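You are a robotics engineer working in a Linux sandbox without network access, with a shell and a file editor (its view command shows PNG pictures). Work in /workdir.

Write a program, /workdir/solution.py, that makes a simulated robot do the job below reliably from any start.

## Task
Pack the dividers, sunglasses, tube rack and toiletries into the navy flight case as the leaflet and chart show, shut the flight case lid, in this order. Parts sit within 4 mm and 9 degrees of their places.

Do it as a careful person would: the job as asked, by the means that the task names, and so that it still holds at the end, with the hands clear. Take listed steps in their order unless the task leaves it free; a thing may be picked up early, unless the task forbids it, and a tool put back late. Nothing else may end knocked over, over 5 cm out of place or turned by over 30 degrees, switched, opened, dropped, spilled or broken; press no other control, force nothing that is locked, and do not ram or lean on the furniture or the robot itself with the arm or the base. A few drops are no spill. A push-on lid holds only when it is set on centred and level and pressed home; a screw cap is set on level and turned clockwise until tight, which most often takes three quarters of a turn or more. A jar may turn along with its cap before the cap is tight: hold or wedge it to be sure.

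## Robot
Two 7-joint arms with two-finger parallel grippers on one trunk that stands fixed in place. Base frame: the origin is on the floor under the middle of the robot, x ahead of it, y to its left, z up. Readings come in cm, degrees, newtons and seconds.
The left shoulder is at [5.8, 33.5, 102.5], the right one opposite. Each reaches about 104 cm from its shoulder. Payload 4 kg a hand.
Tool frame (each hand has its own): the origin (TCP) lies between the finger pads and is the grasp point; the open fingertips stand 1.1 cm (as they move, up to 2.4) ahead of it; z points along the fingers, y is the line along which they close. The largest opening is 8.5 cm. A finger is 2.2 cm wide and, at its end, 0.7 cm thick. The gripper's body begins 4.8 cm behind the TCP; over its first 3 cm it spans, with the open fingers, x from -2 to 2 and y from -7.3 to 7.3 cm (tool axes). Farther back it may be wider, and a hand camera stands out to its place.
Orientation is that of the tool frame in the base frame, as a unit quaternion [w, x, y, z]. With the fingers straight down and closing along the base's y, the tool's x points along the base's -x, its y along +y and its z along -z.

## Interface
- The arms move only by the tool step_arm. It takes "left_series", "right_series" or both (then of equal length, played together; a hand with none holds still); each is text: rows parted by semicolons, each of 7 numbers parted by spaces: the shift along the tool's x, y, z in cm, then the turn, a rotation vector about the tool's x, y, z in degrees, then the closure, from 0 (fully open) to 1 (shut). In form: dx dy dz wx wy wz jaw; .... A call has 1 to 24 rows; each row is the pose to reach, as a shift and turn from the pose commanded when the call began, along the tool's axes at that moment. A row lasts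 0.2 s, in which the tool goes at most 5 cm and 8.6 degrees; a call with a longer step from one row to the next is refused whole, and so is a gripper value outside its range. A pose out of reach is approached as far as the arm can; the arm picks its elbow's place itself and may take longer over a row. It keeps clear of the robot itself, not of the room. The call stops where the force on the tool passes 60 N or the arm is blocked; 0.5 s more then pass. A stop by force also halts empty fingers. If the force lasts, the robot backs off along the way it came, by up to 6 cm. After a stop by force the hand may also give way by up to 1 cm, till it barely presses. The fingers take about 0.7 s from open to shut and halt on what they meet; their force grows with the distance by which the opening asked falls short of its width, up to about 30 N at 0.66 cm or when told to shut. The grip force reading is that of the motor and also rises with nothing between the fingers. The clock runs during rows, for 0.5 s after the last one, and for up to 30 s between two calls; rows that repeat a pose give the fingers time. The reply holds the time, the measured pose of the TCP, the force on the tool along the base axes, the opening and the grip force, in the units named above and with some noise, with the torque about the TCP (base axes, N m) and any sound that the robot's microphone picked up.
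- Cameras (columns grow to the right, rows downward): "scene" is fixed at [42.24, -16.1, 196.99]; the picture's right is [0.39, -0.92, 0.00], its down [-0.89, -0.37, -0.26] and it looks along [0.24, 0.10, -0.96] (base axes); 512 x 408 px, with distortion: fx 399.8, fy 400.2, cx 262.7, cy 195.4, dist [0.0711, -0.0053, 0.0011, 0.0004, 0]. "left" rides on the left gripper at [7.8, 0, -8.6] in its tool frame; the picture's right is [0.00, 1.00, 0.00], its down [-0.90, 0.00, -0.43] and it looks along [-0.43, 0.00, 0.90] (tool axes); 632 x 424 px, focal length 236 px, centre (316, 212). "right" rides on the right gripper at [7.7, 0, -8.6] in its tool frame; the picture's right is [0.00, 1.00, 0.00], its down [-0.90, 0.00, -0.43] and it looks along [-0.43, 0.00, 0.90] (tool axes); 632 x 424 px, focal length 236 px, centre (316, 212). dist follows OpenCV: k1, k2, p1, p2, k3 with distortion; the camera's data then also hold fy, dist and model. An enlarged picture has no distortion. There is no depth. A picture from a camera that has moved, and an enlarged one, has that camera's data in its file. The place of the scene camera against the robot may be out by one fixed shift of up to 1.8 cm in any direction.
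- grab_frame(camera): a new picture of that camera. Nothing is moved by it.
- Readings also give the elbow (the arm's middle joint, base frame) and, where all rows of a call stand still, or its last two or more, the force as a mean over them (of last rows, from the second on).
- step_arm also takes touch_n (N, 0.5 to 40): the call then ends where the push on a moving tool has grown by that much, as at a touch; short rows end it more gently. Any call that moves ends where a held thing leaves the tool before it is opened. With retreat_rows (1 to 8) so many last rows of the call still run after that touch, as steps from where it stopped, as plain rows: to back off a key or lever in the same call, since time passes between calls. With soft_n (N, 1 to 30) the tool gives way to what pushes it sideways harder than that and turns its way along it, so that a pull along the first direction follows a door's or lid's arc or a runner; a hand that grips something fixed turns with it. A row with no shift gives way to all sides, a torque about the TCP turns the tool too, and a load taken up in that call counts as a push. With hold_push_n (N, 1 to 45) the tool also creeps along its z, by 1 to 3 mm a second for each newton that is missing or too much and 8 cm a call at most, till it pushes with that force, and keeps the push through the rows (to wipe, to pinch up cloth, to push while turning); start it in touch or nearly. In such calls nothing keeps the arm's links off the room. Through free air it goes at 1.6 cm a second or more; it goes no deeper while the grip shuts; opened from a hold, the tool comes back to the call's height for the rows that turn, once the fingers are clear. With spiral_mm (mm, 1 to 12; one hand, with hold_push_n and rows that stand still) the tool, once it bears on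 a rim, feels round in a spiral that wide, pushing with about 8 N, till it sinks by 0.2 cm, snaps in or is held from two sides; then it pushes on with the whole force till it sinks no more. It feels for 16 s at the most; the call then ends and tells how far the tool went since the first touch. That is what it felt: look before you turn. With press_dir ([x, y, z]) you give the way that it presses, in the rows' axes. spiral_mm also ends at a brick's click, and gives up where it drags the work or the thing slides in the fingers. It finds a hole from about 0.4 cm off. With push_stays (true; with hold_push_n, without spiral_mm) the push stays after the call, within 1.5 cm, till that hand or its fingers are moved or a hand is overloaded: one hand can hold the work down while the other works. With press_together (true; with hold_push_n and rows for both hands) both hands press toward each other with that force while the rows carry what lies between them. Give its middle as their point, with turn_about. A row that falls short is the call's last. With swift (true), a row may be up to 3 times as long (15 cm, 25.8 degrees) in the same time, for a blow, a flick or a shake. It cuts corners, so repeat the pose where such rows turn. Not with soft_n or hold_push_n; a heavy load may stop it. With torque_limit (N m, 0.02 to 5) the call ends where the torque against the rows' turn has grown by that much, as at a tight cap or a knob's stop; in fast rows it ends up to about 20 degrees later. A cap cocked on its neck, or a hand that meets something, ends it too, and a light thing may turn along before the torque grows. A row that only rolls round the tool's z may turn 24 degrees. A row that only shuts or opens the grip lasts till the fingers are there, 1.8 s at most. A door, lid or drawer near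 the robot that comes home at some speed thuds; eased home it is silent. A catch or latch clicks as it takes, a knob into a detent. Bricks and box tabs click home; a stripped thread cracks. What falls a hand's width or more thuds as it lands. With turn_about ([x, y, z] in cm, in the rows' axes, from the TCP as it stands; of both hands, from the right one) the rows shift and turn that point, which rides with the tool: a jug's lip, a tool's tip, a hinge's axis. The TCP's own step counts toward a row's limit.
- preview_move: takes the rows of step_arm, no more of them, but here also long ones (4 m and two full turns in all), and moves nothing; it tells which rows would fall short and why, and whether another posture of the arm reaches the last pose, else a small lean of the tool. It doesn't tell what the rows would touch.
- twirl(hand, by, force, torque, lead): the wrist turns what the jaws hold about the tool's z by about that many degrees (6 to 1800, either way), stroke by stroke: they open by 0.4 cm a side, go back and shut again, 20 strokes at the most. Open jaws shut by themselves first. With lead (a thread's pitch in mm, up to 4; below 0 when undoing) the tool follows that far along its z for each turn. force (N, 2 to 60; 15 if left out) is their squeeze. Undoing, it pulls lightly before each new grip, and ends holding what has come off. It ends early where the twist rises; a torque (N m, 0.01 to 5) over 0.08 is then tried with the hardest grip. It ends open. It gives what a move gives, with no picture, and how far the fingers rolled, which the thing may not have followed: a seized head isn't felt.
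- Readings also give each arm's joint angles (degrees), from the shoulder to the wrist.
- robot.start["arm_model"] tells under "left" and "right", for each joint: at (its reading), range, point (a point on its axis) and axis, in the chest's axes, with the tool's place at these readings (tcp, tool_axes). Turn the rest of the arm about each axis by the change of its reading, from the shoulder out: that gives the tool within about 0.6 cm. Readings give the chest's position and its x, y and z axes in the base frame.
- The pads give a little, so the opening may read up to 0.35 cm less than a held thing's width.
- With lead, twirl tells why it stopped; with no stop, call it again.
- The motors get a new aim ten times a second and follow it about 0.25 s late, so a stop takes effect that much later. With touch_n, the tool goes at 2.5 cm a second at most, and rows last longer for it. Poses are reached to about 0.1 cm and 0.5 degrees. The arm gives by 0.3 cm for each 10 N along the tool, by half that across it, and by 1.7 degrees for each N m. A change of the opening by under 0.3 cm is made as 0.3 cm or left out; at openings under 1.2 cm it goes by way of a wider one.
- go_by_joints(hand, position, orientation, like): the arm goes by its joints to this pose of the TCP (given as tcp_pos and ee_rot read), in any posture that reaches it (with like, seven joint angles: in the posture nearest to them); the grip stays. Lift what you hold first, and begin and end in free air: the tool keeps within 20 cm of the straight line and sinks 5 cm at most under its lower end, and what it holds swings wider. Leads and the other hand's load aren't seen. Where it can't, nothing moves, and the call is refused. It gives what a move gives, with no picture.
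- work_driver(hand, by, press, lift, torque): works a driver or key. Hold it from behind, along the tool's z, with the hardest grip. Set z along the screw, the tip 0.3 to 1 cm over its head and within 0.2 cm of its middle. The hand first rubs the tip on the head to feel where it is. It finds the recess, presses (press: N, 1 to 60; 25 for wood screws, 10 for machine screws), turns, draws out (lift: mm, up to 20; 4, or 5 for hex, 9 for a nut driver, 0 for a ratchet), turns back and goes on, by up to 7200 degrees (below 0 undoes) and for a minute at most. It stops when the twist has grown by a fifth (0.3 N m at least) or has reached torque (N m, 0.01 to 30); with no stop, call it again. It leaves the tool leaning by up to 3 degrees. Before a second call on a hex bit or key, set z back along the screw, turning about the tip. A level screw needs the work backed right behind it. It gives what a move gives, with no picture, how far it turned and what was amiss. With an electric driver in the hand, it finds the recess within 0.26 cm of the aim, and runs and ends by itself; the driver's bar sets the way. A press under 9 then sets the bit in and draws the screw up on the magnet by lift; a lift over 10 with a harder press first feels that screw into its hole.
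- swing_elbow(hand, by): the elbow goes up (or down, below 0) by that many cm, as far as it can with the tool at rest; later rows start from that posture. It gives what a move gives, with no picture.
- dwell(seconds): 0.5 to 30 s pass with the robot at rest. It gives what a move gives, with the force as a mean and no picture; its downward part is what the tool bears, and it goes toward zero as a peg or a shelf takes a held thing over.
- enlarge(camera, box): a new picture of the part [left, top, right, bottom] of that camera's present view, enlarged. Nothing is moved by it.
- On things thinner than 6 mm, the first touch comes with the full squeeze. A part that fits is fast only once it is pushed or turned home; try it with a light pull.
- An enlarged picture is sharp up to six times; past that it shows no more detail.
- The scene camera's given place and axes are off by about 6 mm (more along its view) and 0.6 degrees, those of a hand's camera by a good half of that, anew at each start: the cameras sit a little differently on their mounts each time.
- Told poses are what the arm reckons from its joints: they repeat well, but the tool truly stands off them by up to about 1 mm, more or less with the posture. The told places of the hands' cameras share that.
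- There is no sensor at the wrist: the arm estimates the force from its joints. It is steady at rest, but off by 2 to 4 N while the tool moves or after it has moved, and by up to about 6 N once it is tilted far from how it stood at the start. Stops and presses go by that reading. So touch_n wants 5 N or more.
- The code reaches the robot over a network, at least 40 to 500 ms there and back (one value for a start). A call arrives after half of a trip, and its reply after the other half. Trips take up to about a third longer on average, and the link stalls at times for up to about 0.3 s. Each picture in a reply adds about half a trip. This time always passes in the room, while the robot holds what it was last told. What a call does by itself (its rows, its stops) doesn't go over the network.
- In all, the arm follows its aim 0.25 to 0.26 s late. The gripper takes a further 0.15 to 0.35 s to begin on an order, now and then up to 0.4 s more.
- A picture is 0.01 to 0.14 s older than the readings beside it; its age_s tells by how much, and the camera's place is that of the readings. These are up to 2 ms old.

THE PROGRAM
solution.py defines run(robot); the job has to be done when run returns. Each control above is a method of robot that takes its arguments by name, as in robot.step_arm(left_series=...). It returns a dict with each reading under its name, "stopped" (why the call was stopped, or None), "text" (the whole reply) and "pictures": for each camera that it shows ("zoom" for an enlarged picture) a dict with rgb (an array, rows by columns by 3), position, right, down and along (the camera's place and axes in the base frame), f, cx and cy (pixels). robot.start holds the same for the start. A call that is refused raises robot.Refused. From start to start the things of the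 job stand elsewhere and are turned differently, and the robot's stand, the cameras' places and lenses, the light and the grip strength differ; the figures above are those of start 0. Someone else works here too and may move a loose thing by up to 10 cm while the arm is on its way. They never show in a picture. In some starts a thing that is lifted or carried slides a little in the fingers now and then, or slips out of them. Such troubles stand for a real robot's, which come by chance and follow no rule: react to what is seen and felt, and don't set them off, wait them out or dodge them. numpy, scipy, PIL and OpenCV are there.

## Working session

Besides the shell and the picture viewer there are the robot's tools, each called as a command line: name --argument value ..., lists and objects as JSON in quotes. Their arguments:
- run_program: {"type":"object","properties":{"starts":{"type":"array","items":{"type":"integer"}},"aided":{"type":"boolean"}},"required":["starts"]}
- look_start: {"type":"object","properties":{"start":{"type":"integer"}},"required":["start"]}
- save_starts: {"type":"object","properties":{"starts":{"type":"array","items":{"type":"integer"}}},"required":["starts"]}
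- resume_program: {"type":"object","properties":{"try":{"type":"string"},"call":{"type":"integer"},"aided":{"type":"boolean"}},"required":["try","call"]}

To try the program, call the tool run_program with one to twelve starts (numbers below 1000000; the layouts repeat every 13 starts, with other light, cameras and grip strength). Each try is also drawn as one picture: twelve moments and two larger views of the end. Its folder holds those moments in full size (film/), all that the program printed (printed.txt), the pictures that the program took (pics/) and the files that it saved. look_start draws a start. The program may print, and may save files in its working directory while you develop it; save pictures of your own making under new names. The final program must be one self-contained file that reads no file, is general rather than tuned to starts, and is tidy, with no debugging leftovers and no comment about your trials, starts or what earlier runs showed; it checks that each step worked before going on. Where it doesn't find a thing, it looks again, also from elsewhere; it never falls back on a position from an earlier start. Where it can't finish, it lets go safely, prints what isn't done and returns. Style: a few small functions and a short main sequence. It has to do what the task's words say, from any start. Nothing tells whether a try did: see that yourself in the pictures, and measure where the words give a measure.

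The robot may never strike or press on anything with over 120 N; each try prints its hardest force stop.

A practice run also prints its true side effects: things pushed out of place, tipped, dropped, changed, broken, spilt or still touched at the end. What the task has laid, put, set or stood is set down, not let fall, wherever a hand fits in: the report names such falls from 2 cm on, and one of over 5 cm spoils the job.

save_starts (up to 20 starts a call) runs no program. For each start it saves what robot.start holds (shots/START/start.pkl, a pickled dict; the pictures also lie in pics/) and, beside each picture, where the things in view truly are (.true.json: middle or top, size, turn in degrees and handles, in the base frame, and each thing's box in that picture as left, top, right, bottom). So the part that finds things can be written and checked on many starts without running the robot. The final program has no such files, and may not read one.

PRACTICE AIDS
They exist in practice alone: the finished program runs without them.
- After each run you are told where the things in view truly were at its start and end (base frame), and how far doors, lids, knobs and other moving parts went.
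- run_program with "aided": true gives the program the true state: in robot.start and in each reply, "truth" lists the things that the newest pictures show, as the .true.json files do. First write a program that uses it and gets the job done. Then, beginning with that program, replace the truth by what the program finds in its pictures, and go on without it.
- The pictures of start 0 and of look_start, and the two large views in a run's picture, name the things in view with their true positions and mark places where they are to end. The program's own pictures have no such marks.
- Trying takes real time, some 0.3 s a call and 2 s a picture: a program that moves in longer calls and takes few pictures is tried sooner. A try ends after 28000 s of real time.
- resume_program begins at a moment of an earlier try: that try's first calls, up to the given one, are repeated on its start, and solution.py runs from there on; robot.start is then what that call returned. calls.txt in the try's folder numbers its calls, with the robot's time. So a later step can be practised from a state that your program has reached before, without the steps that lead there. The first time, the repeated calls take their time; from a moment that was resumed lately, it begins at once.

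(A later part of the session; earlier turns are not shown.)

View /workdir/v/a.png

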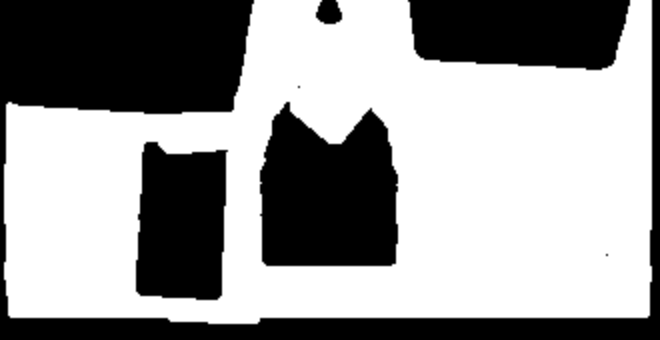

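run_program --starts '[32,33,34,35,36,37,38,39,40,42]'

```text
start 32: the program ran to its end; ended at 2932 s after 1719 calls; force stops 0; side effects: none; picture: runs/020_start32/film.png
truly, at the start (base frame, cm): tan divider middle [54.5, 11.0, 75.5], turned -85.0 degrees; tan divider middle [53.2, 43.7, 75.5], turned 51.0 degrees; tan divider middle [65.9, 33.2, 76.1], turned -98.0 degrees; folded white sunglasses middle [76.2, 31.8, 77.1], turned -98.0 degrees; folded green sunglasses middle [72.6, 31.8, 77.1], turned -98.0 degrees; folded yellow sunglasses middle [85.5, 35.9, 76.9], turned -59.0 degrees; cream tube rack middle [71.0, -17.7, 76.0], turned -90.0 degrees; sun cream tube middle [61.1, -34.9, 78.4], turned 51.0 degrees; night cream tube middle [52.5, -3.7, 78.1], turned 58.0 degrees; foot cream tube middle [83.7, -18.1, 78.4], turned -77.0 degrees; face wash tube middle [82.4, -38.5, 78.1], turned -58.0 degrees; hand gel bottle middle [69.8, -41.2, 77.7], turned -85.0 degrees; perfume roller middle [70.6, -28.3, 77.6], turned 115.0 degrees; lip balm stick middle [66.5, -34.6, 77.2], turned -36.0 degrees; eye drop bottle middle [90.3, -45.2, 77.0], turned 61.0 degrees; mint tin middle [56.7, -22.5, 75.3], turned -131.0 degrees
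truly, at the end (base frame, cm): tan divider middle [67.0, 10.2, 76.0], turned 90.0 degrees; tan divider middle [74.2, 10.2, 76.0], turned -90.0 degrees; tan divider middle [70.6, 10.2, 76.0], turned -90.0 degrees; folded white sunglasses middle [76.0, 10.2, 77.0], turned -90.0 degrees; folded green sunglasses middle [72.4, 10.1, 77.0], turned -90.0 degrees; folded yellow sunglasses middle [68.7, 10.2, 77.0], turned -90.0 degrees; cream tube rack middle [68.0, -3.1, 76.5], turned 90.0 degrees; sun cream tube middle [74.7, -0.4, 78.8], turned 90.0 degrees; night cream tube middle [74.6, -5.9, 78.5], turned 89.0 degrees; face wash tube middle [70.2, -5.9, 78.5], turned 91.0 degrees; hand gel bottle middle [65.9, -0.2, 78.2], turned 41.0 degrees; perfume roller middle [65.9, -5.9, 78.1], turned 32.0 degrees; lip balm stick middle [61.4, -0.2, 77.7], turned -96.0 degrees; eye drop bottle middle [61.4, -5.8, 77.5], turned -95.0 degrees; mint tin middle [61.9, 15.3, 75.8], turned -167.0 degrees; earplug pot middle [62.0, 10.1, 76.0], turned 30.0 degrees
Looking again: the fingers missed the yellow sunglasses. Looking again: the fingers missed the yellow sunglasses. Looking again: the fingers missed the yellow sunglasses. Looking again: the fingers missed the yellow sunglasses. Looking again: the fingers missed the yellow sunglasses. Looking again: the fingers missed the yellow sunglasses. Looking again: the fingers missed the yellow sunglasses. Looking again: the fingers missed the yellow sunglasses. All is packed and the lid is shut. caught 0 real 2178 cpu 359 MB 274

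start 33: the program ran to its end; ended at 1510 s after 974 calls; force stops 0; side effects: none; picture: runs/020_start33/film.png
truly, at the start (base frame, cm): tan divider middle [52.0, 37.7, 76.0], turned 59.0 degrees; tan divider middle [71.3, 23.4, 75.5], turned -180.0 degrees; tan divider middle [65.8, 35.1, 76.1], turned -87.0 degrees; folded white sunglasses middle [76.1, 35.7, 77.1], turned -87.0 degrees; folded green sunglasses middle [70.9, 35.4, 77.1], turned -87.0 degrees; folded yellow sunglasses middle [87.7, 40.7, 75.4], turned 59.0 degrees; cream tube rack middle [71.1, -15.6, 76.0], turned -87.0 degrees; sun cream tube middle [68.4, -46.4, 78.4], turned -135.0 degrees; night cream tube middle [67.7, -27.2, 78.1], turned 162.0 degrees; foot cream tube middle [69.5, -35.1, 78.4], turned 133.0 degrees; face wash tube middle [83.8, -24.8, 78.1], turned 16.0 degrees; hand gel bottle middle [60.6, -26.6, 77.7], turned -23.0 degrees; perfume roller middle [58.6, -33.1, 77.6], turned 83.0 degrees; lip balm stick middle [74.8, -37.2, 77.2], turned 18.0 degrees; eye drop bottle middle [55.1, -25.5, 77.0], turned -110.0 degrees; mint tin middle [55.4, -16.6, 75.3], turned 61.0 degrees
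truly, at the end (base frame, cm): tan divider middle [70.6, 10.3, 76.0], turned 90.0 degrees; tan divider middle [74.2, 10.3, 76.0], turned 90.0 degrees; tan divider middle [66.9, 10.2, 76.0], turned 90.0 degrees; folded white sunglasses middle [76.1, 10.4, 77.0], turned -90.0 degrees; folded green sunglasses middle [72.4, 10.2, 77.0], turned -90.0 degrees; folded yellow sunglasses middle [68.8, 10.1, 77.0], turned -90.0 degrees; cream tube rack middle [68.0, -3.0, 76.5], turned -90.0 degrees; sun cream tube middle [74.7, -0.2, 78.8], turned -91.0 degrees; night cream tube middle [74.7, -5.8, 78.5], turned 88.0 degrees; foot cream tube middle [70.3, -0.3, 78.8], turned -90.0 degrees; face wash tube middle [70.3, -5.9, 78.5], turned 91.0 degrees; hand gel bottle middle [65.9, -0.3, 78.2], turned -71.0 degrees; perfume roller middle [65.9, -5.9, 78.1], turned -60.0 degrees; lip balm stick middle [61.3, -0.1, 77.7], turned -145.0 degrees; eye drop bottle middle [61.5, -5.8, 77.5], turned 162.0 degrees; mint tin middle [61.9, 15.4, 75.8], turned 115.0 degrees
Looking again: the fingers missed the yellow sunglasses. All is packed and the lid is shut. caught 0 real 1294 cpu 153 MB 302

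start 34: the program ran to its end; ended at 1263 s after 797 calls; force stops 0; side effects: none; picture: runs/020_start34/film.png
truly, at the start (base frame, cm): tan divider middle [53.9, 28.3, 76.1], turned -91.0 degrees; tan divider middle [59.1, 28.2, 76.1], turned -91.0 degrees; tan divider middle [57.6, 16.9, 75.5], turned 3.0 degrees; folded white sunglasses middle [87.0, 24.6, 76.5], turned -111.0 degrees; folded green sunglasses middle [69.4, 28.0, 77.1], turned -91.0 degrees; folded yellow sunglasses middle [76.4, 33.5, 77.1], turned -92.0 degrees; cream tube rack middle [73.9, -21.4, 76.0], turned -92.0 degrees; sun cream tube middle [61.5, -41.9, 78.4], turned -147.0 degrees; night cream tube middle [70.5, -44.4, 78.1], turned -61.0 degrees; foot cream tube middle [86.7, -30.9, 78.4], turned -78.0 degrees; face wash tube middle [71.7, -52.2, 78.1], turned 85.0 degrees; hand gel bottle middle [52.1, -15.5, 77.7], turned -25.0 degrees; perfume roller middle [85.5, -38.4, 77.6], turned 157.0 degrees; lip balm stick middle [63.9, -48.8, 77.2], turned 114.0 degrees; eye drop bottle middle [53.9, -5.9, 77.0], turned -117.0 degrees; mint tin middle [56.5, -28.1, 75.3], turned -98.0 degrees
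truly, at the end (base frame, cm): tan divider middle [70.6, 5.3, 76.0], turned -90.0 degrees; tan divider middle [67.0, 5.2, 76.0], turned 90.0 degrees; tan divider middle [74.2, 5.2, 76.0], turned -90.0 degrees; folded white sunglasses middle [76.2, 5.2, 77.0], turned -90.0 degrees; folded green sunglasses middle [72.5, 5.2, 77.0], turned -90.0 degrees; folded yellow sunglasses middle [68.8, 5.2, 77.0], turned -90.0 degrees; cream tube rack middle [68.0, -8.2, 76.5], turned 90.0 degrees; sun cream tube middle [74.7, -5.4, 78.8], turned -89.0 degrees; night cream tube middle [74.7, -11.1, 78.5], turned 92.0 degrees; foot cream tube middle [70.3, -5.4, 78.8], turned 94.0 degrees; face wash tube middle [70.3, -11.0, 78.5], turned 90.0 degrees; hand gel bottle middle [65.9, -5.4, 78.2], turned -79.0 degrees; perfume roller middle [65.8, -11.1, 78.1], turned -136.0 degrees; lip balm stick middle [61.3, -5.4, 77.7], turned 87.0 degrees; eye drop bottle middle [61.5, -11.0, 77.5], turned -113.0 degrees; mint tin middle [61.9, 10.3, 75.8], turned 117.0 degrees
All is packed and the lid is shut. caught 1 real 1025 cpu 85 MB 254

start 35: the program ran to its end; ended at 1779 s after 984 calls; force stops 0; side effects: none; picture: runs/020_start35/film.png
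truly, at the start (base frame, cm): tan divider middle [55.0, 32.0, 76.1], turned -90.0 degrees; tan divider middle [60.1, 39.6, 76.1], turned 90.0 degrees; tan divider middle [51.1, 28.4, 75.5], turned -93.0 degrees; folded white sunglasses middle [76.2, 27.2, 77.1], turned -83.0 degrees; folded green sunglasses middle [73.1, 41.6, 76.8], turned 133.0 degrees; folded yellow sunglasses middle [88.7, 25.9, 76.5], turned -95.0 degrees; cream tube rack middle [71.5, -18.5, 76.0], turned 99.0 degrees; sun cream tube middle [54.0, -13.7, 78.4], turned 126.0 degrees; night cream tube middle [69.5, -28.5, 78.1], turned 82.0 degrees; foot cream tube middle [68.8, -34.6, 78.4], turned 107.0 degrees; face wash tube middle [73.9, -35.3, 78.1], turned 122.0 degrees; hand gel bottle middle [83.6, -39.1, 77.7], turned -4.0 degrees; perfume roller middle [64.6, -40.7, 77.6], turned -2.0 degrees; lip balm stick middle [90.4, -17.4, 77.2], turned 0.0 degrees; eye drop bottle middle [52.9, -41.6, 77.0], turned -69.0 degrees; mint tin middle [54.5, -24.5, 75.3], turned -105.0 degrees
truly, at the end (base frame, cm): tan divider middle [74.4, 10.2, 76.0], turned -90.0 degrees; tan divider middle [70.8, 10.2, 76.0], turned 90.0 degrees; tan divider middle [67.1, 10.3, 76.0], turned 90.0 degrees; folded white sunglasses middle [76.3, 10.2, 77.0], turned -90.0 degrees; folded green sunglasses middle [72.5, 10.2, 77.0], turned -90.0 degrees; folded yellow sunglasses middle [69.2, 10.1, 77.0], turned -87.0 degrees; cream tube rack middle [68.2, -3.1, 76.5], turned -90.0 degrees; sun cream tube middle [74.8, -0.3, 78.8], turned -91.0 degrees; night cream tube middle [74.8, -5.8, 78.5], turned 85.0 degrees; foot cream tube middle [70.5, -0.4, 78.8], turned 90.0 degrees; face wash tube middle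 [70.5, -5.9, 78.5], turned -90.0 degrees; hand gel bottle middle [66.1, -0.3, 78.2], turned -78.0 degrees; perfume roller middle [66.1, -5.9, 78.1], turned -158.0 degrees; eye drop bottle middle [61.7, -5.9, 77.5], turned -84.0 degrees; mint tin middle [62.2, 15.4, 75.8], turned 120.0 degrees; earplug pot middle [62.1, 10.2, 76.0], turned 123.0 degrees
Looking again: the fingers missed the yellow sunglasses. All is packed and the lid is shut. caught 0 real 1419 cpu 145 MB 258

start 36: the program ran to its end; ended at 2032 s after 1396 calls; force stops 0; side effects: none; picture: runs/020_start36/film.png
truly, at the start (base frame, cm): tan divider middle [52.1, 30.5, 76.1], turned 61.0 degrees; tan divider middle [60.2, 27.0, 76.1], turned -90.0 degrees; tan divider middle [54.8, 8.9, 75.5], turned 90.0 degrees; folded white sunglasses middle [71.8, 41.4, 76.5], turned -12.0 degrees; folded green sunglasses middle [70.3, 24.4, 77.1], turned 95.0 degrees; folded yellow sunglasses middle [89.9, 22.1, 76.5], turned 55.0 degrees; cream tube rack middle [73.7, -24.6, 76.0], turned -90.0 degrees; sun cream tube middle [68.5, -42.3, 78.4], turned 26.0 degrees; night cream tube middle [55.9, -32.2, 78.1], turned 52.0 degrees; foot cream tube middle [66.4, -48.8, 78.4], turned -140.0 degrees; face wash tube middle [84.7, -40.0, 78.1], turned -136.0 degrees; hand gel bottle middle [85.5, -47.2, 77.7], turned -166.0 degrees; perfume roller middle [72.3, -50.3, 77.6], turned 46.0 degrees; eye drop bottle middle [58.9, -27.0, 77.0], turned -164.0 degrees; mint tin middle [75.4, -36.7, 75.3], turned -5.0 degrees; earplug pot middle [57.3, -39.0, 75.5], turned 125.0 degrees
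truly, at the end (base frame, cm): tan divider middle [74.2, 5.2, 76.0], turned 90.0 degrees; tan divider middle [70.6, 5.2, 76.0], turned -90.0 degrees; tan divider middle [67.0, 5.2, 76.0], turned -90.0 degrees; folded white sunglasses middle [76.1, 5.2, 77.1], turned -88.0 degrees; folded green sunglasses middle [72.4, 5.1, 77.0], turned -91.0 degrees; folded yellow sunglasses middle [68.8, 5.2, 77.0], turned -90.0 degrees; cream tube rack middle [68.1, -8.1, 76.5], turned 90.0 degrees; sun cream tube middle [74.7, -5.3, 78.8], turned 91.0 degrees; night cream tube middle [74.8, -10.9, 78.5], turned 90.0 degrees; foot cream tube middle [76.6, -24.9, 75.0], turned -72.0 degrees; face wash tube middle [84.7, -40.0, 78.1], turned -136.0 degrees; hand gel bottle middle [85.5, -47.2, 77.7], turned -166.0 degrees; perfume roller middle [72.3, -50.3, 77.6], turned 46.0 degrees; lip balm stick middle [94.2, -8.5, 77.2], turned 136.0 degrees; eye drop bottle middle [58.9, -27.0, 77.0], turned -164.0 degrees; mint tin middle [75.4, -36.7, 75.3], turned -5.0 degrees
Looking again: the foot cream slipped out of the fingers. Looking again: no hand gets at the foot cream. Looking again: no hand gets at the foot cream. Looking again: no hand gets at the foot cream. Looking again: no hand gets at the foot cream. Looking again: no hand gets at the foot cream. Looking again: no hand gets at the foot cream. Looking again: no hand gets at the foot cream. Looking again: no hand gets at the foot cream. Looking again: no hand gets at the foot cream. Looking again: no hand gets at the foot cream. Looking again: no hand gets at the foot cream. Not done: packing the foot cream, packing the face wash, packing the hand gel, packing the perfume, packing the lip balm, packing the eye drops, packing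 the plug, packing the earplug pot, packing the mint tin, shutting the lid. caught 0 real 1633 cpu 125 MB 258

start 37: the program ran to its end; ended at 1764 s after 1160 calls; force stops 0; side effects: none; picture: runs/020_start37/film.png
truly, at the start (base frame, cm): tan divider middle [56.0, 41.0, 76.1], turned -91.0 degrees; tan divider middle [51.0, 41.6, 75.5], turned 96.0 degrees; tan divider middle [66.4, 40.9, 76.1], turned -91.0 degrees; folded white sunglasses middle [76.8, 40.8, 77.1], turned -91.0 degrees; folded green sunglasses middle [72.1, 43.3, 77.1], turned -97.0 degrees; folded yellow sunglasses middle [82.0, 40.7, 77.1], turned -91.0 degrees; cream tube rack middle [82.1, -13.3, 76.0], turned 92.0 degrees; sun cream tube middle [83.9, -25.3, 78.4], turned 52.0 degrees; night cream tube middle [71.1, -34.9, 78.1], turned -83.0 degrees; foot cream tube middle [77.3, -33.8, 78.4], turned -63.0 degrees; face wash tube middle [55.4, -20.3, 78.1], turned -133.0 degrees; hand gel bottle middle [64.4, -12.7, 77.7], turned 171.0 degrees; perfume roller middle [66.3, -22.9, 77.6], turned 28.0 degrees; lip balm stick middle [71.7, -28.9, 77.2], turned 137.0 degrees; eye drop bottle middle [66.0, -28.4, 77.0], turned 104.0 degrees; mint tin middle [52.9, -8.8, 75.3], turned 78.0 degrees
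truly, at the end (base frame, cm): tan divider middle [67.1, 15.3, 76.0], turned -90.0 degrees; tan divider middle [74.3, 15.3, 76.0], turned 90.0 degrees; tan divider middle [70.7, 15.3, 76.0], turned 90.0 degrees; folded white sunglasses middle [76.2, 15.1, 77.0], turned -90.0 degrees; folded yellow sunglasses middle [68.9, 15.3, 77.0], turned -90.0 degrees; cream tube rack middle [68.1, 1.9, 76.5], turned 90.0 degrees; night cream tube middle [74.8, -0.9, 78.5], turned 89.0 degrees; foot cream tube middle [70.4, 4.8, 78.8], turned 91.0 degrees; face wash tube middle [70.4, -0.9, 78.5], turned -90.0 degrees; hand gel bottle middle [65.9, 4.7, 78.2], turned -45.0 degrees; perfume roller middle [65.9, -0.8, 78.1], turned -104.0 degrees; lip balm stick middle [61.4, 4.8, 77.7], turned 69.0 degrees; eye drop bottle middle [61.5, -0.9, 77.5], turned 53.0 degrees; mint tin middle [62.0, 20.4, 75.8], turned 125.0 degrees; earplug pot middle [62.0, 15.3, 76.0], turned 87.0 degrees; travel adapter middle [61.9, 10.1, 76.3], turned -90.0 degrees
Looking again: the fingers missed the yellow sunglasses. Looking again: the fingers missed the yellow sunglasses. Looking again: the fingers missed the yellow sunglasses. All is packed and the lid is shut. caught 0 real 1494 cpu 202 MB 266

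start 38: the program ran to its end; ended at 3583 s after 1846 calls; force stops 0; side effects: none; picture: runs/020_start38/film.png
truly, at the start (base frame, cm): tan divider middle [55.3, 20.3, 76.1], turned -79.0 degrees; tan divider middle [60.4, 21.3, 76.1], turned -79.0 degrees; tan divider middle [66.2, 18.7, 76.1], turned 101.0 degrees; folded white sunglasses middle [75.7, 24.3, 77.1], turned -79.0 degrees; folded green sunglasses middle [73.2, 18.8, 77.1], turned -77.0 degrees; folded yellow sunglasses middle [87.6, 27.6, 75.4], turned 61.0 degrees; cream tube rack middle [72.8, -28.6, 76.0], turned -88.0 degrees; sun cream tube middle [62.9, -51.0, 78.4], turned 60.0 degrees; night cream tube middle [53.1, -27.4, 78.1], turned 179.0 degrees; foot cream tube middle [76.8, -52.3, 78.4], turned -153.0 degrees; face wash tube middle [92.2, -18.3, 78.1], turned -57.0 degrees; hand gel bottle middle [50.5, -37.7, 77.7], turned -3.0 degrees; perfume roller middle [58.6, -28.8, 77.6], turned -167.0 degrees; lip balm stick middle [64.9, -38.8, 77.2], turned 40.0 degrees; eye drop bottle middle [63.8, -45.0, 77.0], turned 175.0 degrees; mint tin middle [77.1, -42.4, 75.3], turned -55.0 degrees
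truly, at the end (base frame, cm): tan divider middle [72.4, -1.6, 76.0], turned 85.0 degrees; tan divider middle [68.8, -1.3, 76.0], turned -95.0 degrees; tan divider middle [75.9, -1.9, 76.0], turned -95.0 degrees; folded white sunglasses middle [77.9, -2.2, 77.0], turned -95.0 degrees; folded green sunglasses middle [73.6, -1.5, 80.0], turned -87.0 degrees; folded yellow sunglasses middle [86.7, 20.2, 75.0], turned 88.0 degrees; cream tube rack middle [72.8, -28.6, 76.0], turned -88.0 degrees; sun cream tube middle [62.9, -51.0, 78.4], turned 60.0 degrees; night cream tube middle [53.1, -27.4, 78.1], turned 179.0 degrees; foot cream tube middle [76.8, -52.3, 78.4], turned -153.0 degrees; face wash tube middle [92.2, -18.3, 78.1], turned -57.0 degrees; hand gel bottle middle [50.5, -37.7, 77.7], turned -3.0 degrees; perfume roller middle [58.6, -28.8, 77.6], turned -167.0 degrees; lip balm stick middle [64.9, -38.8, 77.2], turned 40.0 degrees; eye drop bottle middle [63.8, -45.0, 77.0], turned 175.0 degrees; mint tin middle [77.1, -42.4, 75.3], turned -55.0 degrees
Looking again: the place for the divider is not where it was. Looking again: the divider is not where it was. Looking again: the divider cannot be set down in its place. Looking again: the fingers missed the white sunglasses. Looking again: the green sunglasses cannot be set down in its place. Looking again: the green sunglasses is not to be seen. Looking again: the green sunglasses is not to be seen. Looking again: the green sunglasses is not to be seen. Looking again: the green sunglasses is not to be seen. Looking again: the green sunglasses is not to be seen. Looking again: the green sunglasses is not to be seen. Looking again: the green sunglasses is not to be seen. Not done: packing the green sunglasses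, packing the yellow sunglasses, packing the tube rack, packing the sun cream, packing the night cream, packing the foot cream, packing the face wash, packing the hand gel, packing the perfume, packing the lip balm, packing the eye drops, packing the plug, packing the earplug pot, packing the mint tin, shutting the lid. caught 19 real 2786 cpu 528 MB 280

start 39: the program ran to its end; ended at 1842 s after 1056 calls; force stops 0; side effects: none; picture: runs/020_start39/film.png
truly, at the start (base frame, cm): tan divider middle [56.1, 32.4, 76.1], turned -92.0 degrees; tan divider middle [50.3, 33.3, 75.5], turned 104.0 degrees; tan divider middle [66.5, 32.1, 76.1], turned -92.0 degrees; folded white sunglasses middle [53.3, 14.0, 76.5], turned -99.0 degrees; folded green sunglasses middle [71.6, 31.9, 77.1], turned -92.0 degrees; folded yellow sunglasses middle [83.5, 36.2, 76.9], turned 163.0 degrees; cream tube rack middle [77.6, -18.7, 76.0], turned -95.0 degrees; sun cream tube middle [54.0, -35.3, 78.4], turned 4.0 degrees; night cream tube middle [56.6, -19.8, 78.1], turned 118.0 degrees; foot cream tube middle [93.1, -36.1, 78.4], turned -179.0 degrees; face wash tube middle [89.1, -31.1, 78.1], turned 69.0 degrees; hand gel bottle middle [61.6, -36.4, 77.7], turned 165.0 degrees; perfume roller middle [60.9, -30.3, 77.6], turned 24.0 degrees; lip balm stick middle [65.3, -17.6, 77.2], turned -99.0 degrees; eye drop bottle middle [70.4, -29.2, 77.0], turned -74.0 degrees; mint tin middle [62.7, -45.8, 75.3], turned -16.0 degrees
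truly, at the end (base frame, cm): tan divider middle [70.6, 10.2, 76.0], turned -90.0 degrees; tan divider middle [67.0, 10.2, 76.0], turned 90.0 degrees; tan divider middle [74.2, 10.3, 76.0], turned -90.0 degrees; folded white sunglasses middle [76.1, 10.2, 77.0], turned -90.0 degrees; folded green sunglasses middle [72.5, 10.3, 77.0], turned -89.0 degrees; folded yellow sunglasses middle [68.8, 10.2, 77.0], turned -90.0 degrees; cream tube rack middle [68.1, -3.2, 76.5], turned -90.0 degrees; sun cream tube middle [74.8, -0.4, 78.8], turned 90.0 degrees; night cream tube middle [74.8, -6.0, 78.5], turned 89.0 degrees; foot cream tube middle [70.3, -0.5, 78.8], turned -91.0 degrees; face wash tube middle [70.3, -6.1, 78.5], turned 91.0 degrees; hand gel bottle middle [65.9, -0.4, 78.2], turned 83.0 degrees; perfume roller middle [65.9, -6.1, 78.1], turned -16.0 degrees; lip balm stick middle [61.4, -0.3, 77.7], turned -143.0 degrees; eye drop bottle middle [61.5, -6.0, 77.5], turned -107.0 degrees; mint tin middle [61.9, 15.4, 75.8], turned -51.0 degrees
Looking again: the face wash slipped out of the fingers. Looking again: the plug slipped out of the fingers. All is packed and the lid is shut. caught 1 real 1560 cpu 134 MB 257

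start 40: the program ran to its end; ended at 1526 s after 916 calls; force stops 0; side effects: none; picture: runs/020_start40/film.png
truly, at the start (base frame, cm): tan divider middle [56.9, 46.7, 76.1], turned -96.0 degrees; tan divider middle [62.0, 46.1, 76.1], turned -96.0 degrees; tan divider middle [67.2, 45.6, 76.1], turned -96.0 degrees; folded white sunglasses middle [77.2, 35.7, 76.9], turned 16.0 degrees; folded green sunglasses middle [52.2, 25.2, 76.5], turned -63.0 degrees; folded yellow sunglasses middle [88.2, 46.5, 75.0], turned 81.0 degrees; cream tube rack middle [74.7, -7.0, 76.0], turned -92.0 degrees; sun cream tube middle [81.4, -15.9, 78.4], turned 100.0 degrees; night cream tube middle [75.2, -20.4, 78.1], turned -128.0 degrees; foot cream tube middle [87.8, -9.4, 78.4], turned 21.0 degrees; face wash tube middle [65.8, -27.4, 78.1], turned 156.0 degrees; hand gel bottle middle [60.3, -18.2, 77.7], turned 128.0 degrees; perfume roller middle [67.7, -18.1, 77.6], turned -15.0 degrees; lip balm stick middle [80.1, -25.3, 77.2], turned -101.0 degrees; eye drop bottle middle [76.5, -35.8, 77.0], turned -83.0 degrees; mint tin middle [53.5, 7.6, 75.3], turned 1.0 degrees
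truly, at the end (base frame, cm): tan divider middle [74.2, 20.3, 76.0], turned 90.0 degrees; tan divider middle [70.5, 20.2, 76.0], turned 90.0 degrees; tan divider middle [67.0, 20.2, 76.0], turned 90.0 degrees; folded white sunglasses middle [76.0, 20.5, 77.0], turned -90.0 degrees; folded green sunglasses middle [72.5, 20.2, 77.0], turned -90.0 degrees; folded yellow sunglasses middle [68.8, 20.3, 77.0], turned -90.0 degrees; cream tube rack middle [68.1, 6.9, 76.5], turned -90.0 degrees; foot cream tube middle [70.4, 9.7, 78.8], turned 90.0 degrees; face wash tube middle [70.3, 4.0, 78.5], turned -90.0 degrees; hand gel bottle middle [65.9, 9.6, 78.2], turned 159.0 degrees; perfume roller middle [65.9, 4.1, 78.1], turned -107.0 degrees; eye drop bottle middle [61.4, 4.1, 77.5], turned 29.0 degrees; mint tin middle [61.9, 25.4, 75.8], turned 130.0 degrees; earplug pot middle [61.9, 20.2, 76.0], turned -89.0 degrees; travel adapter middle [62.0, 14.9, 76.3], turned -90.0 degrees; flight case lid middle [67.9, 15.0, 83.1], turned to -0.0 degrees (shut 0.0, open 100.0)
truly, parts that move: flight case lid turns from 0 (shut) to 100 (open) degrees: -0 at the start, -0 to -0 on the way, -0 at the end
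All is packed and the lid is shut. caught 1 real 1241 cpu 109 MB 257

start 42: the program ran to its end; ended at 2277 s after 1425 calls; force stops 0; side effects: none; picture: runs/020_start42/film.png
truly, at the start (base frame, cm): tan divider middle [49.1, 22.8, 75.5], turned -90.0 degrees; tan divider middle [59.8, 29.7, 76.1], turned -92.0 degrees; tan divider middle [65.0, 29.5, 76.1], turned -92.0 degrees; folded white sunglasses middle [75.4, 29.1, 77.1], turned -92.0 degrees; folded green sunglasses middle [70.2, 29.3, 77.1], turned -92.0 degrees; folded yellow sunglasses middle [85.2, 26.4, 75.7], turned -86.0 degrees; cream tube rack middle [94.6, -3.2, 76.0], turned 51.0 degrees; sun cream tube middle [59.6, -30.0, 78.4], turned 112.0 degrees; night cream tube middle [58.4, -38.8, 78.1], turned 80.0 degrees; foot cream tube middle [78.6, -36.8, 78.4], turned -23.0 degrees; face wash tube middle [52.2, -35.2, 78.1], turned -19.0 degrees; hand gel bottle middle [63.1, -35.9, 77.7], turned -175.0 degrees; perfume roller middle [65.7, -29.8, 77.6], turned 74.0 degrees; lip balm stick middle [78.6, -28.9, 77.2], turned -60.0 degrees; eye drop bottle middle [53.9, -26.2, 77.0], turned 72.0 degrees; mint tin middle [75.3, -17.9, 75.3], turned -32.0 degrees
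truly, at the end (base frame, cm): tan divider middle [71.2, 5.1, 76.0], turned 89.0 degrees; tan divider middle [74.8, 5.0, 76.0], turned -91.0 degrees; tan divider middle [67.6, 5.1, 76.0], turned 89.0 degrees; folded white sunglasses middle [76.7, 5.1, 77.0], turned -91.0 degrees; folded green sunglasses middle [73.1, 5.0, 77.0], turned -92.0 degrees; folded yellow sunglasses middle [69.5, 5.4, 77.0], turned -92.0 degrees; cream tube rack middle [94.6, -3.2, 76.0], turned 51.0 degrees; sun cream tube middle [59.6, -30.0, 78.4], turned 112.0 degrees; night cream tube middle [58.4, -38.8, 78.1], turned 80.0 degrees; foot cream tube middle [78.6, -36.8, 78.4], turned -23.0 degrees; face wash tube middle [52.2, -35.2, 78.1], turned -19.0 degrees; hand gel bottle middle [63.1, -35.9, 77.7], turned -175.0 degrees; perfume roller middle [65.7, -29.8, 77.6], turned 74.0 degrees; lip balm stick middle [78.6, -28.9, 77.2], turned -60.0 degrees; eye drop bottle middle [53.9, -26.2, 77.0], turned 72.0 degrees; mint tin middle [75.3, -17.9, 75.3], turned -32.0 degrees
Looking again: the white sunglasses slipped out of the fingers. Looking again: the white sunglasses is not to be seen. Looking again: the white sunglasses is not to be seen. Looking again: no hand gets at the tube rack. Looking again: no hand gets at the tube rack. Looking again: no hand gets at the tube rack. Looking again: no hand gets at the tube rack. Looking again: no hand gets at the tube rack. Looking again: no hand gets at the tube rack. Looking again: no hand gets at the tube rack. Looking again: no hand gets at the tube rack. Looking again: no hand gets at the tube rack. Not done: packing the tube rack, packing the sun cream, packing the night cream, packing the foot cream, packing the face wash, packing the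 hand gel, packing the perfume, packing the lip balm, packing the eye drops, packing the plug, packing the earplug pot, packing the mint tin, shutting the lid. caught 0 real 1798 cpu 215 MB 282
```

```bash
cd /workdir/runs; for s in 32 33 35 37; do echo == $s; grep -v "review\|^refine\|^lid 0\|^missing \[\]" 020_start$s/log.txt | sed 's/stopped in row/row/; s/: the force on.*//' | cut -c1-140 | awk '/^yellow sun/,/^tube rack/' | grep -v measure | head -48 ; done
```

```text
== 32
yellow sunglasses left at [85.48 35.89 76.79] grip [-0.21 -0.49  5.24] 2.05 2.25 t18 h17 r-61 cost 0.14 5.5
  confirm 0.75 [0.17 0.09] #33@413
  gripped 2.36 of 2.05 28.2 [-1.7  1.2  2.7]
  put t14 h-31 r-90 ease 1.2 gap 0.32 reach 59.48
  down [0.09 0.02 0.01] [-1.3  0.7  0.9]
  confirm 0.7 [1.32 2.9 ] #38@444
  is off by [0.4  3.02]
yellow sunglasses left at [69.14 10.3  76.9 ] grip [-3.2  -0.02  6.08] 2.05 1.6 t0 h34 r92 cost 3.11 2.6
  confirm 0.7 [0.03 1.28] #39@484
   stop row 18 (left hand)
   stop row 6 (left hand)
Looking again: the fingers missed the yellow sunglasses.
  is off by [0.39 3.06]
yellow sunglasses left at [69.18 10.29 76.94] grip [-3.2  -0.02  6.08] 2.05 1.6 t0 h33 r-86 cost 3.02 2.6
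  confirm 0.71 [0.07 1.15] #42@681
   stop row 18 (left hand)
   stop row 6 (left hand)
Looking again: the fingers missed the yellow sunglasses.
  is off by [0.38 2.93]
yellow sunglasses left at [69.13 10.29 76.93] grip [-3.2  -0.02  6.08] 2.05 1.6 t0 h-179 r-87 cost 3.13 2.6
  confirm 0.7 [0.06 1.08] #45@862
   stop row 18 (left hand)
   stop row 6 (left hand)
Looking again: the fingers missed the yellow sunglasses.
  is off by [0.4 3.2]
yellow sunglasses left at [69.17 10.31 76.94] grip [-3.2  -0.02  6.08] 2.05 1.6 t0 h18 r-86 cost 3.01 2.6
  confirm 0.7 [0.06 0.69] #48@1034
   stop row 18 (left hand)
   stop row 6 (left hand)
Looking again: the fingers missed the yellow sunglasses.
  is off by [0.39 3.01]
yellow sunglasses left at [69.17 10.28 76.93] grip [-3.2  -0.02  6.08] 2.05 1.6 t0 h23 r-87 cost 3.06 2.6
  confirm 0.71 [0.06 1.02] #51@1216
   stop row 18 (left hand)
   stop row 6 (left hand)
Looking again: the fingers missed the yellow sunglasses.
  is off by [0.4  2.97]
yellow sunglasses left at [69.19 10.29 76.94] grip [-3.2  -0.02  6.08] 2.05 1.6 t0 h0 r-87 cost 3.03 2.6
  confirm 0.71 [0.08 1.1 ] #54@1401
   stop row 18 (left hand)
   stop row 6 (left hand)
Looking again: the fingers missed the yellow sunglasses.
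  is off by [0.4  3.11]
yellow sunglasses left at [69.18 10.29 76.92] grip [-3.2  -0.02  6.08] 2.05 1.6 t0 h12 r-86 cost 3.03 2.6
  confirm 0.71 [0.06 0.12] #57@1584
   stop row 18 (left hand)
   stop row 6 (left hand)
Looking again: the fingers missed the yellow sunglasses.
== 33
yellow sunglasses left at [87.8  40.63 75.4 ] grip [-5.    2.39  0.53] 0.55 0.9 t41 h2 r-177 cost 1.9 1.1
  confirm 0.61 [0.09 0.26] #33@416
  gripped 0.0 of 0.55 26.4 [0.5 1.2 0.5]
Looking again: the fingers missed the yellow sunglasses.
  found yellow sunglasses 2 0.55 [91.31 37.33 75.06] [ 0.01  1.   -0.01]
yellow sunglasses left at [91.31 37.33 75.06] grip [-5.    2.39  0.53] 0.55 0.9 t45 h-30 r-31 cost 2.02 1.1
  confirm 0.62 [0.11 0.86] #36@590
   way round 0.62 0.62 [0.   0.04]
  gripped 0.85 of 0.55 33.1 [0.9 2.2 1.2]
  hand over [ 0.65 -0.02  5.19] 2.05 t70 h-122 r-78 t63 h58 r141
  gripped 2.07 of 2.05 32.8 [-0.5  1.2  1.9]
  put t25 h89 r89 ease 0.4 gap -0.05 reach 69.33
  down [ 0.03  0.05 -0.01] [-0.9 -1.5  2.8]
  confirm 0.7 [0.49 2.28] #44@689
  is off by [0.09 0.35]
tube rack right at [ 71.08 -15.57  76.08] grip [0.   0.   4.55] 0.72 0.0 t0 h75 r2 cost 0.02 4.2
== 35
yellow sunglasses left at [88.64 25.87 76.4 ] grip [ 0.   -0.5   5.26] 2.05 2.25 t19 h-4 r85 cost 0.74 5.5
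  confirm 0.74 [0.14 0.74] #48@606
  gripped 2.33 of 2.05 29.7 [-1.3 -1.9  2.5]
  put t11 h-2 r90 ease 1.2 gap 0.3 reach 61.05
  down [ 0.02 -0.02 -0.  ] [ 0.3 -1.9  0.5]
  confirm 0.63 [1.31 3.29] #53@651
  is off by [0.42 3.4 ]
yellow sunglasses left at [69.23 10.31 76.9 ] grip [-3.2  -0.34  6.05] 2.05 3.1 t12 h2 r93 cost 2.77 3.0
  confirm 0.66 [0.03 0.1 ] #54@686
   stop row 18 (left hand)
  gripped 0.75 of 2.05 29.7 [-8.  -1.2  7. ]
Looking again: the fingers missed the yellow sunglasses.
  is off by [0.28 3.85]
tube rack right at [ 71.58 -18.5   75.87] grip [0.   0.   4.55] 0.72 0.0 t0 h-33 r8 cost 0.02 4.2
== 37
yellow sunglasses left at [82.13 40.69 77.05] grip [ 0.   -0.34  5.3 ] 2.05 1.5 t12 h-1 r-90 cost 0.07 5.5
  confirm 0.66 [0.07 0.29] #33@389
  gripped 2.27 of 2.05 29.9 [-0.7 -0.9  0.5]
  put t12 h0 r-89 ease 1.2 gap 0.36 reach 58.98
  down [ 0.05 -0.04  0.03] [-1.3 -0.7 -1. ]
  confirm 0.69 [1.29 3.93] #38@418
  is off by [0.35 3.7 ]
yellow sunglasses left at [69.19 15.24 76.93] grip [-3.2  -0.02  6.08] 2.05 1.6 t0 h47 r-86 cost 2.7 2.6
  confirm 0.7 [0.05 1.24] #39@444
   stop row 18 (left hand)
   stop row 6 (left hand)
Looking again: the fingers missed the yellow sunglasses.
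  is off by [0.37 3.74]
yellow sunglasses left at [69.22 15.3  76.95] grip [-3.2  -0.02  6.08] 2.05 1.6 t0 h11 r-86 cost 2.66 2.6
  confirm 0.69 [0.1  1.32] #42@612
   stop row 18 (left hand)
   stop row 6 (left hand)
Looking again: the fingers missed the yellow sunglasses.
  is off by [0.35 3.64]
yellow sunglasses left at [69.19 15.31 76.94] grip [-3.2  -0.02  6.08] 2.05 1.6 t0 h45 r-86 cost 2.7 2.6
  confirm 0.7 [0.1  1.28] #45@778
   stop row 18 (left hand)
   stop row 6 (left hand)
Looking again: the fingers missed the yellow sunglasses.
  is off by [0.38 3.85]
yellow sunglasses left at [69.25 15.29 76.94] grip [-3.2  -0.02  6.08] 2.05 1.6 t0 h15 r-86 cost 2.65 2.6
  confirm 0.69 [0.1  0.25] #48@946
  gripped 2.06 of 2.05 30.1 [-2.2 -1.   1.5]
  put t1 h11 r-89 ease 1.2 gap 0.51 reach 64.62
  down [-0.01  0.02 -0.09] [-0.6 -1.1  1.6]
  confirm 0.7 [1.23 1.99] #53@969
  is off by [0.36 1.74]
yellow sunglasses left at [68.92 15.46 76.89] grip [ 0.   -0.02  5.33] 2.05 0.0 t0 h171 r-91 cost 2.33 2.6
  confirm 0.7 [0.05 0.76] #54@989
   stop row 18 (left hand)
  gripped 2.06 of 2.05 29.7 [-1.6 -1.6  2. ]
  put t0 h-61 r-90 ease -0.0 gap -0.04 reach 65.76
  down [ 0.05 -0.04  0.18] [-1.2 -1.2  3.9]
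  confirm 0.69 [0.09 0.59] #59@1014
  is off by [0.04 0.68]
tube rack right at [ 82.14 -13.31  75.9 ] grip [-0.43  0.    4.49] 0.72 0.0 t16 h2 r2 cost 0.48 4.2
```

```bash
cd /workdir; wc -l src/*.py; ls runs | tail -12; nproc; df -h . | tail -1
```

```text
  271 src/a_geometry.py
   10 src/b_colours.py
  204 src/b_shapes.py
  277 src/c_vision.py
  102 src/d_parts.py
  136 src/e_arm.py
  209 src/f_plan.py
  213 src/g_bench.py
  327 src/h_work.py
 1749 total
019_start30
019_start31
020_start32
020_start33
020_start34
020_start35
020_start36
020_start37
020_start38
020_start39
020_start40
020_start42
2
/dev/vda        252G  7.5G   74G  10% /
```

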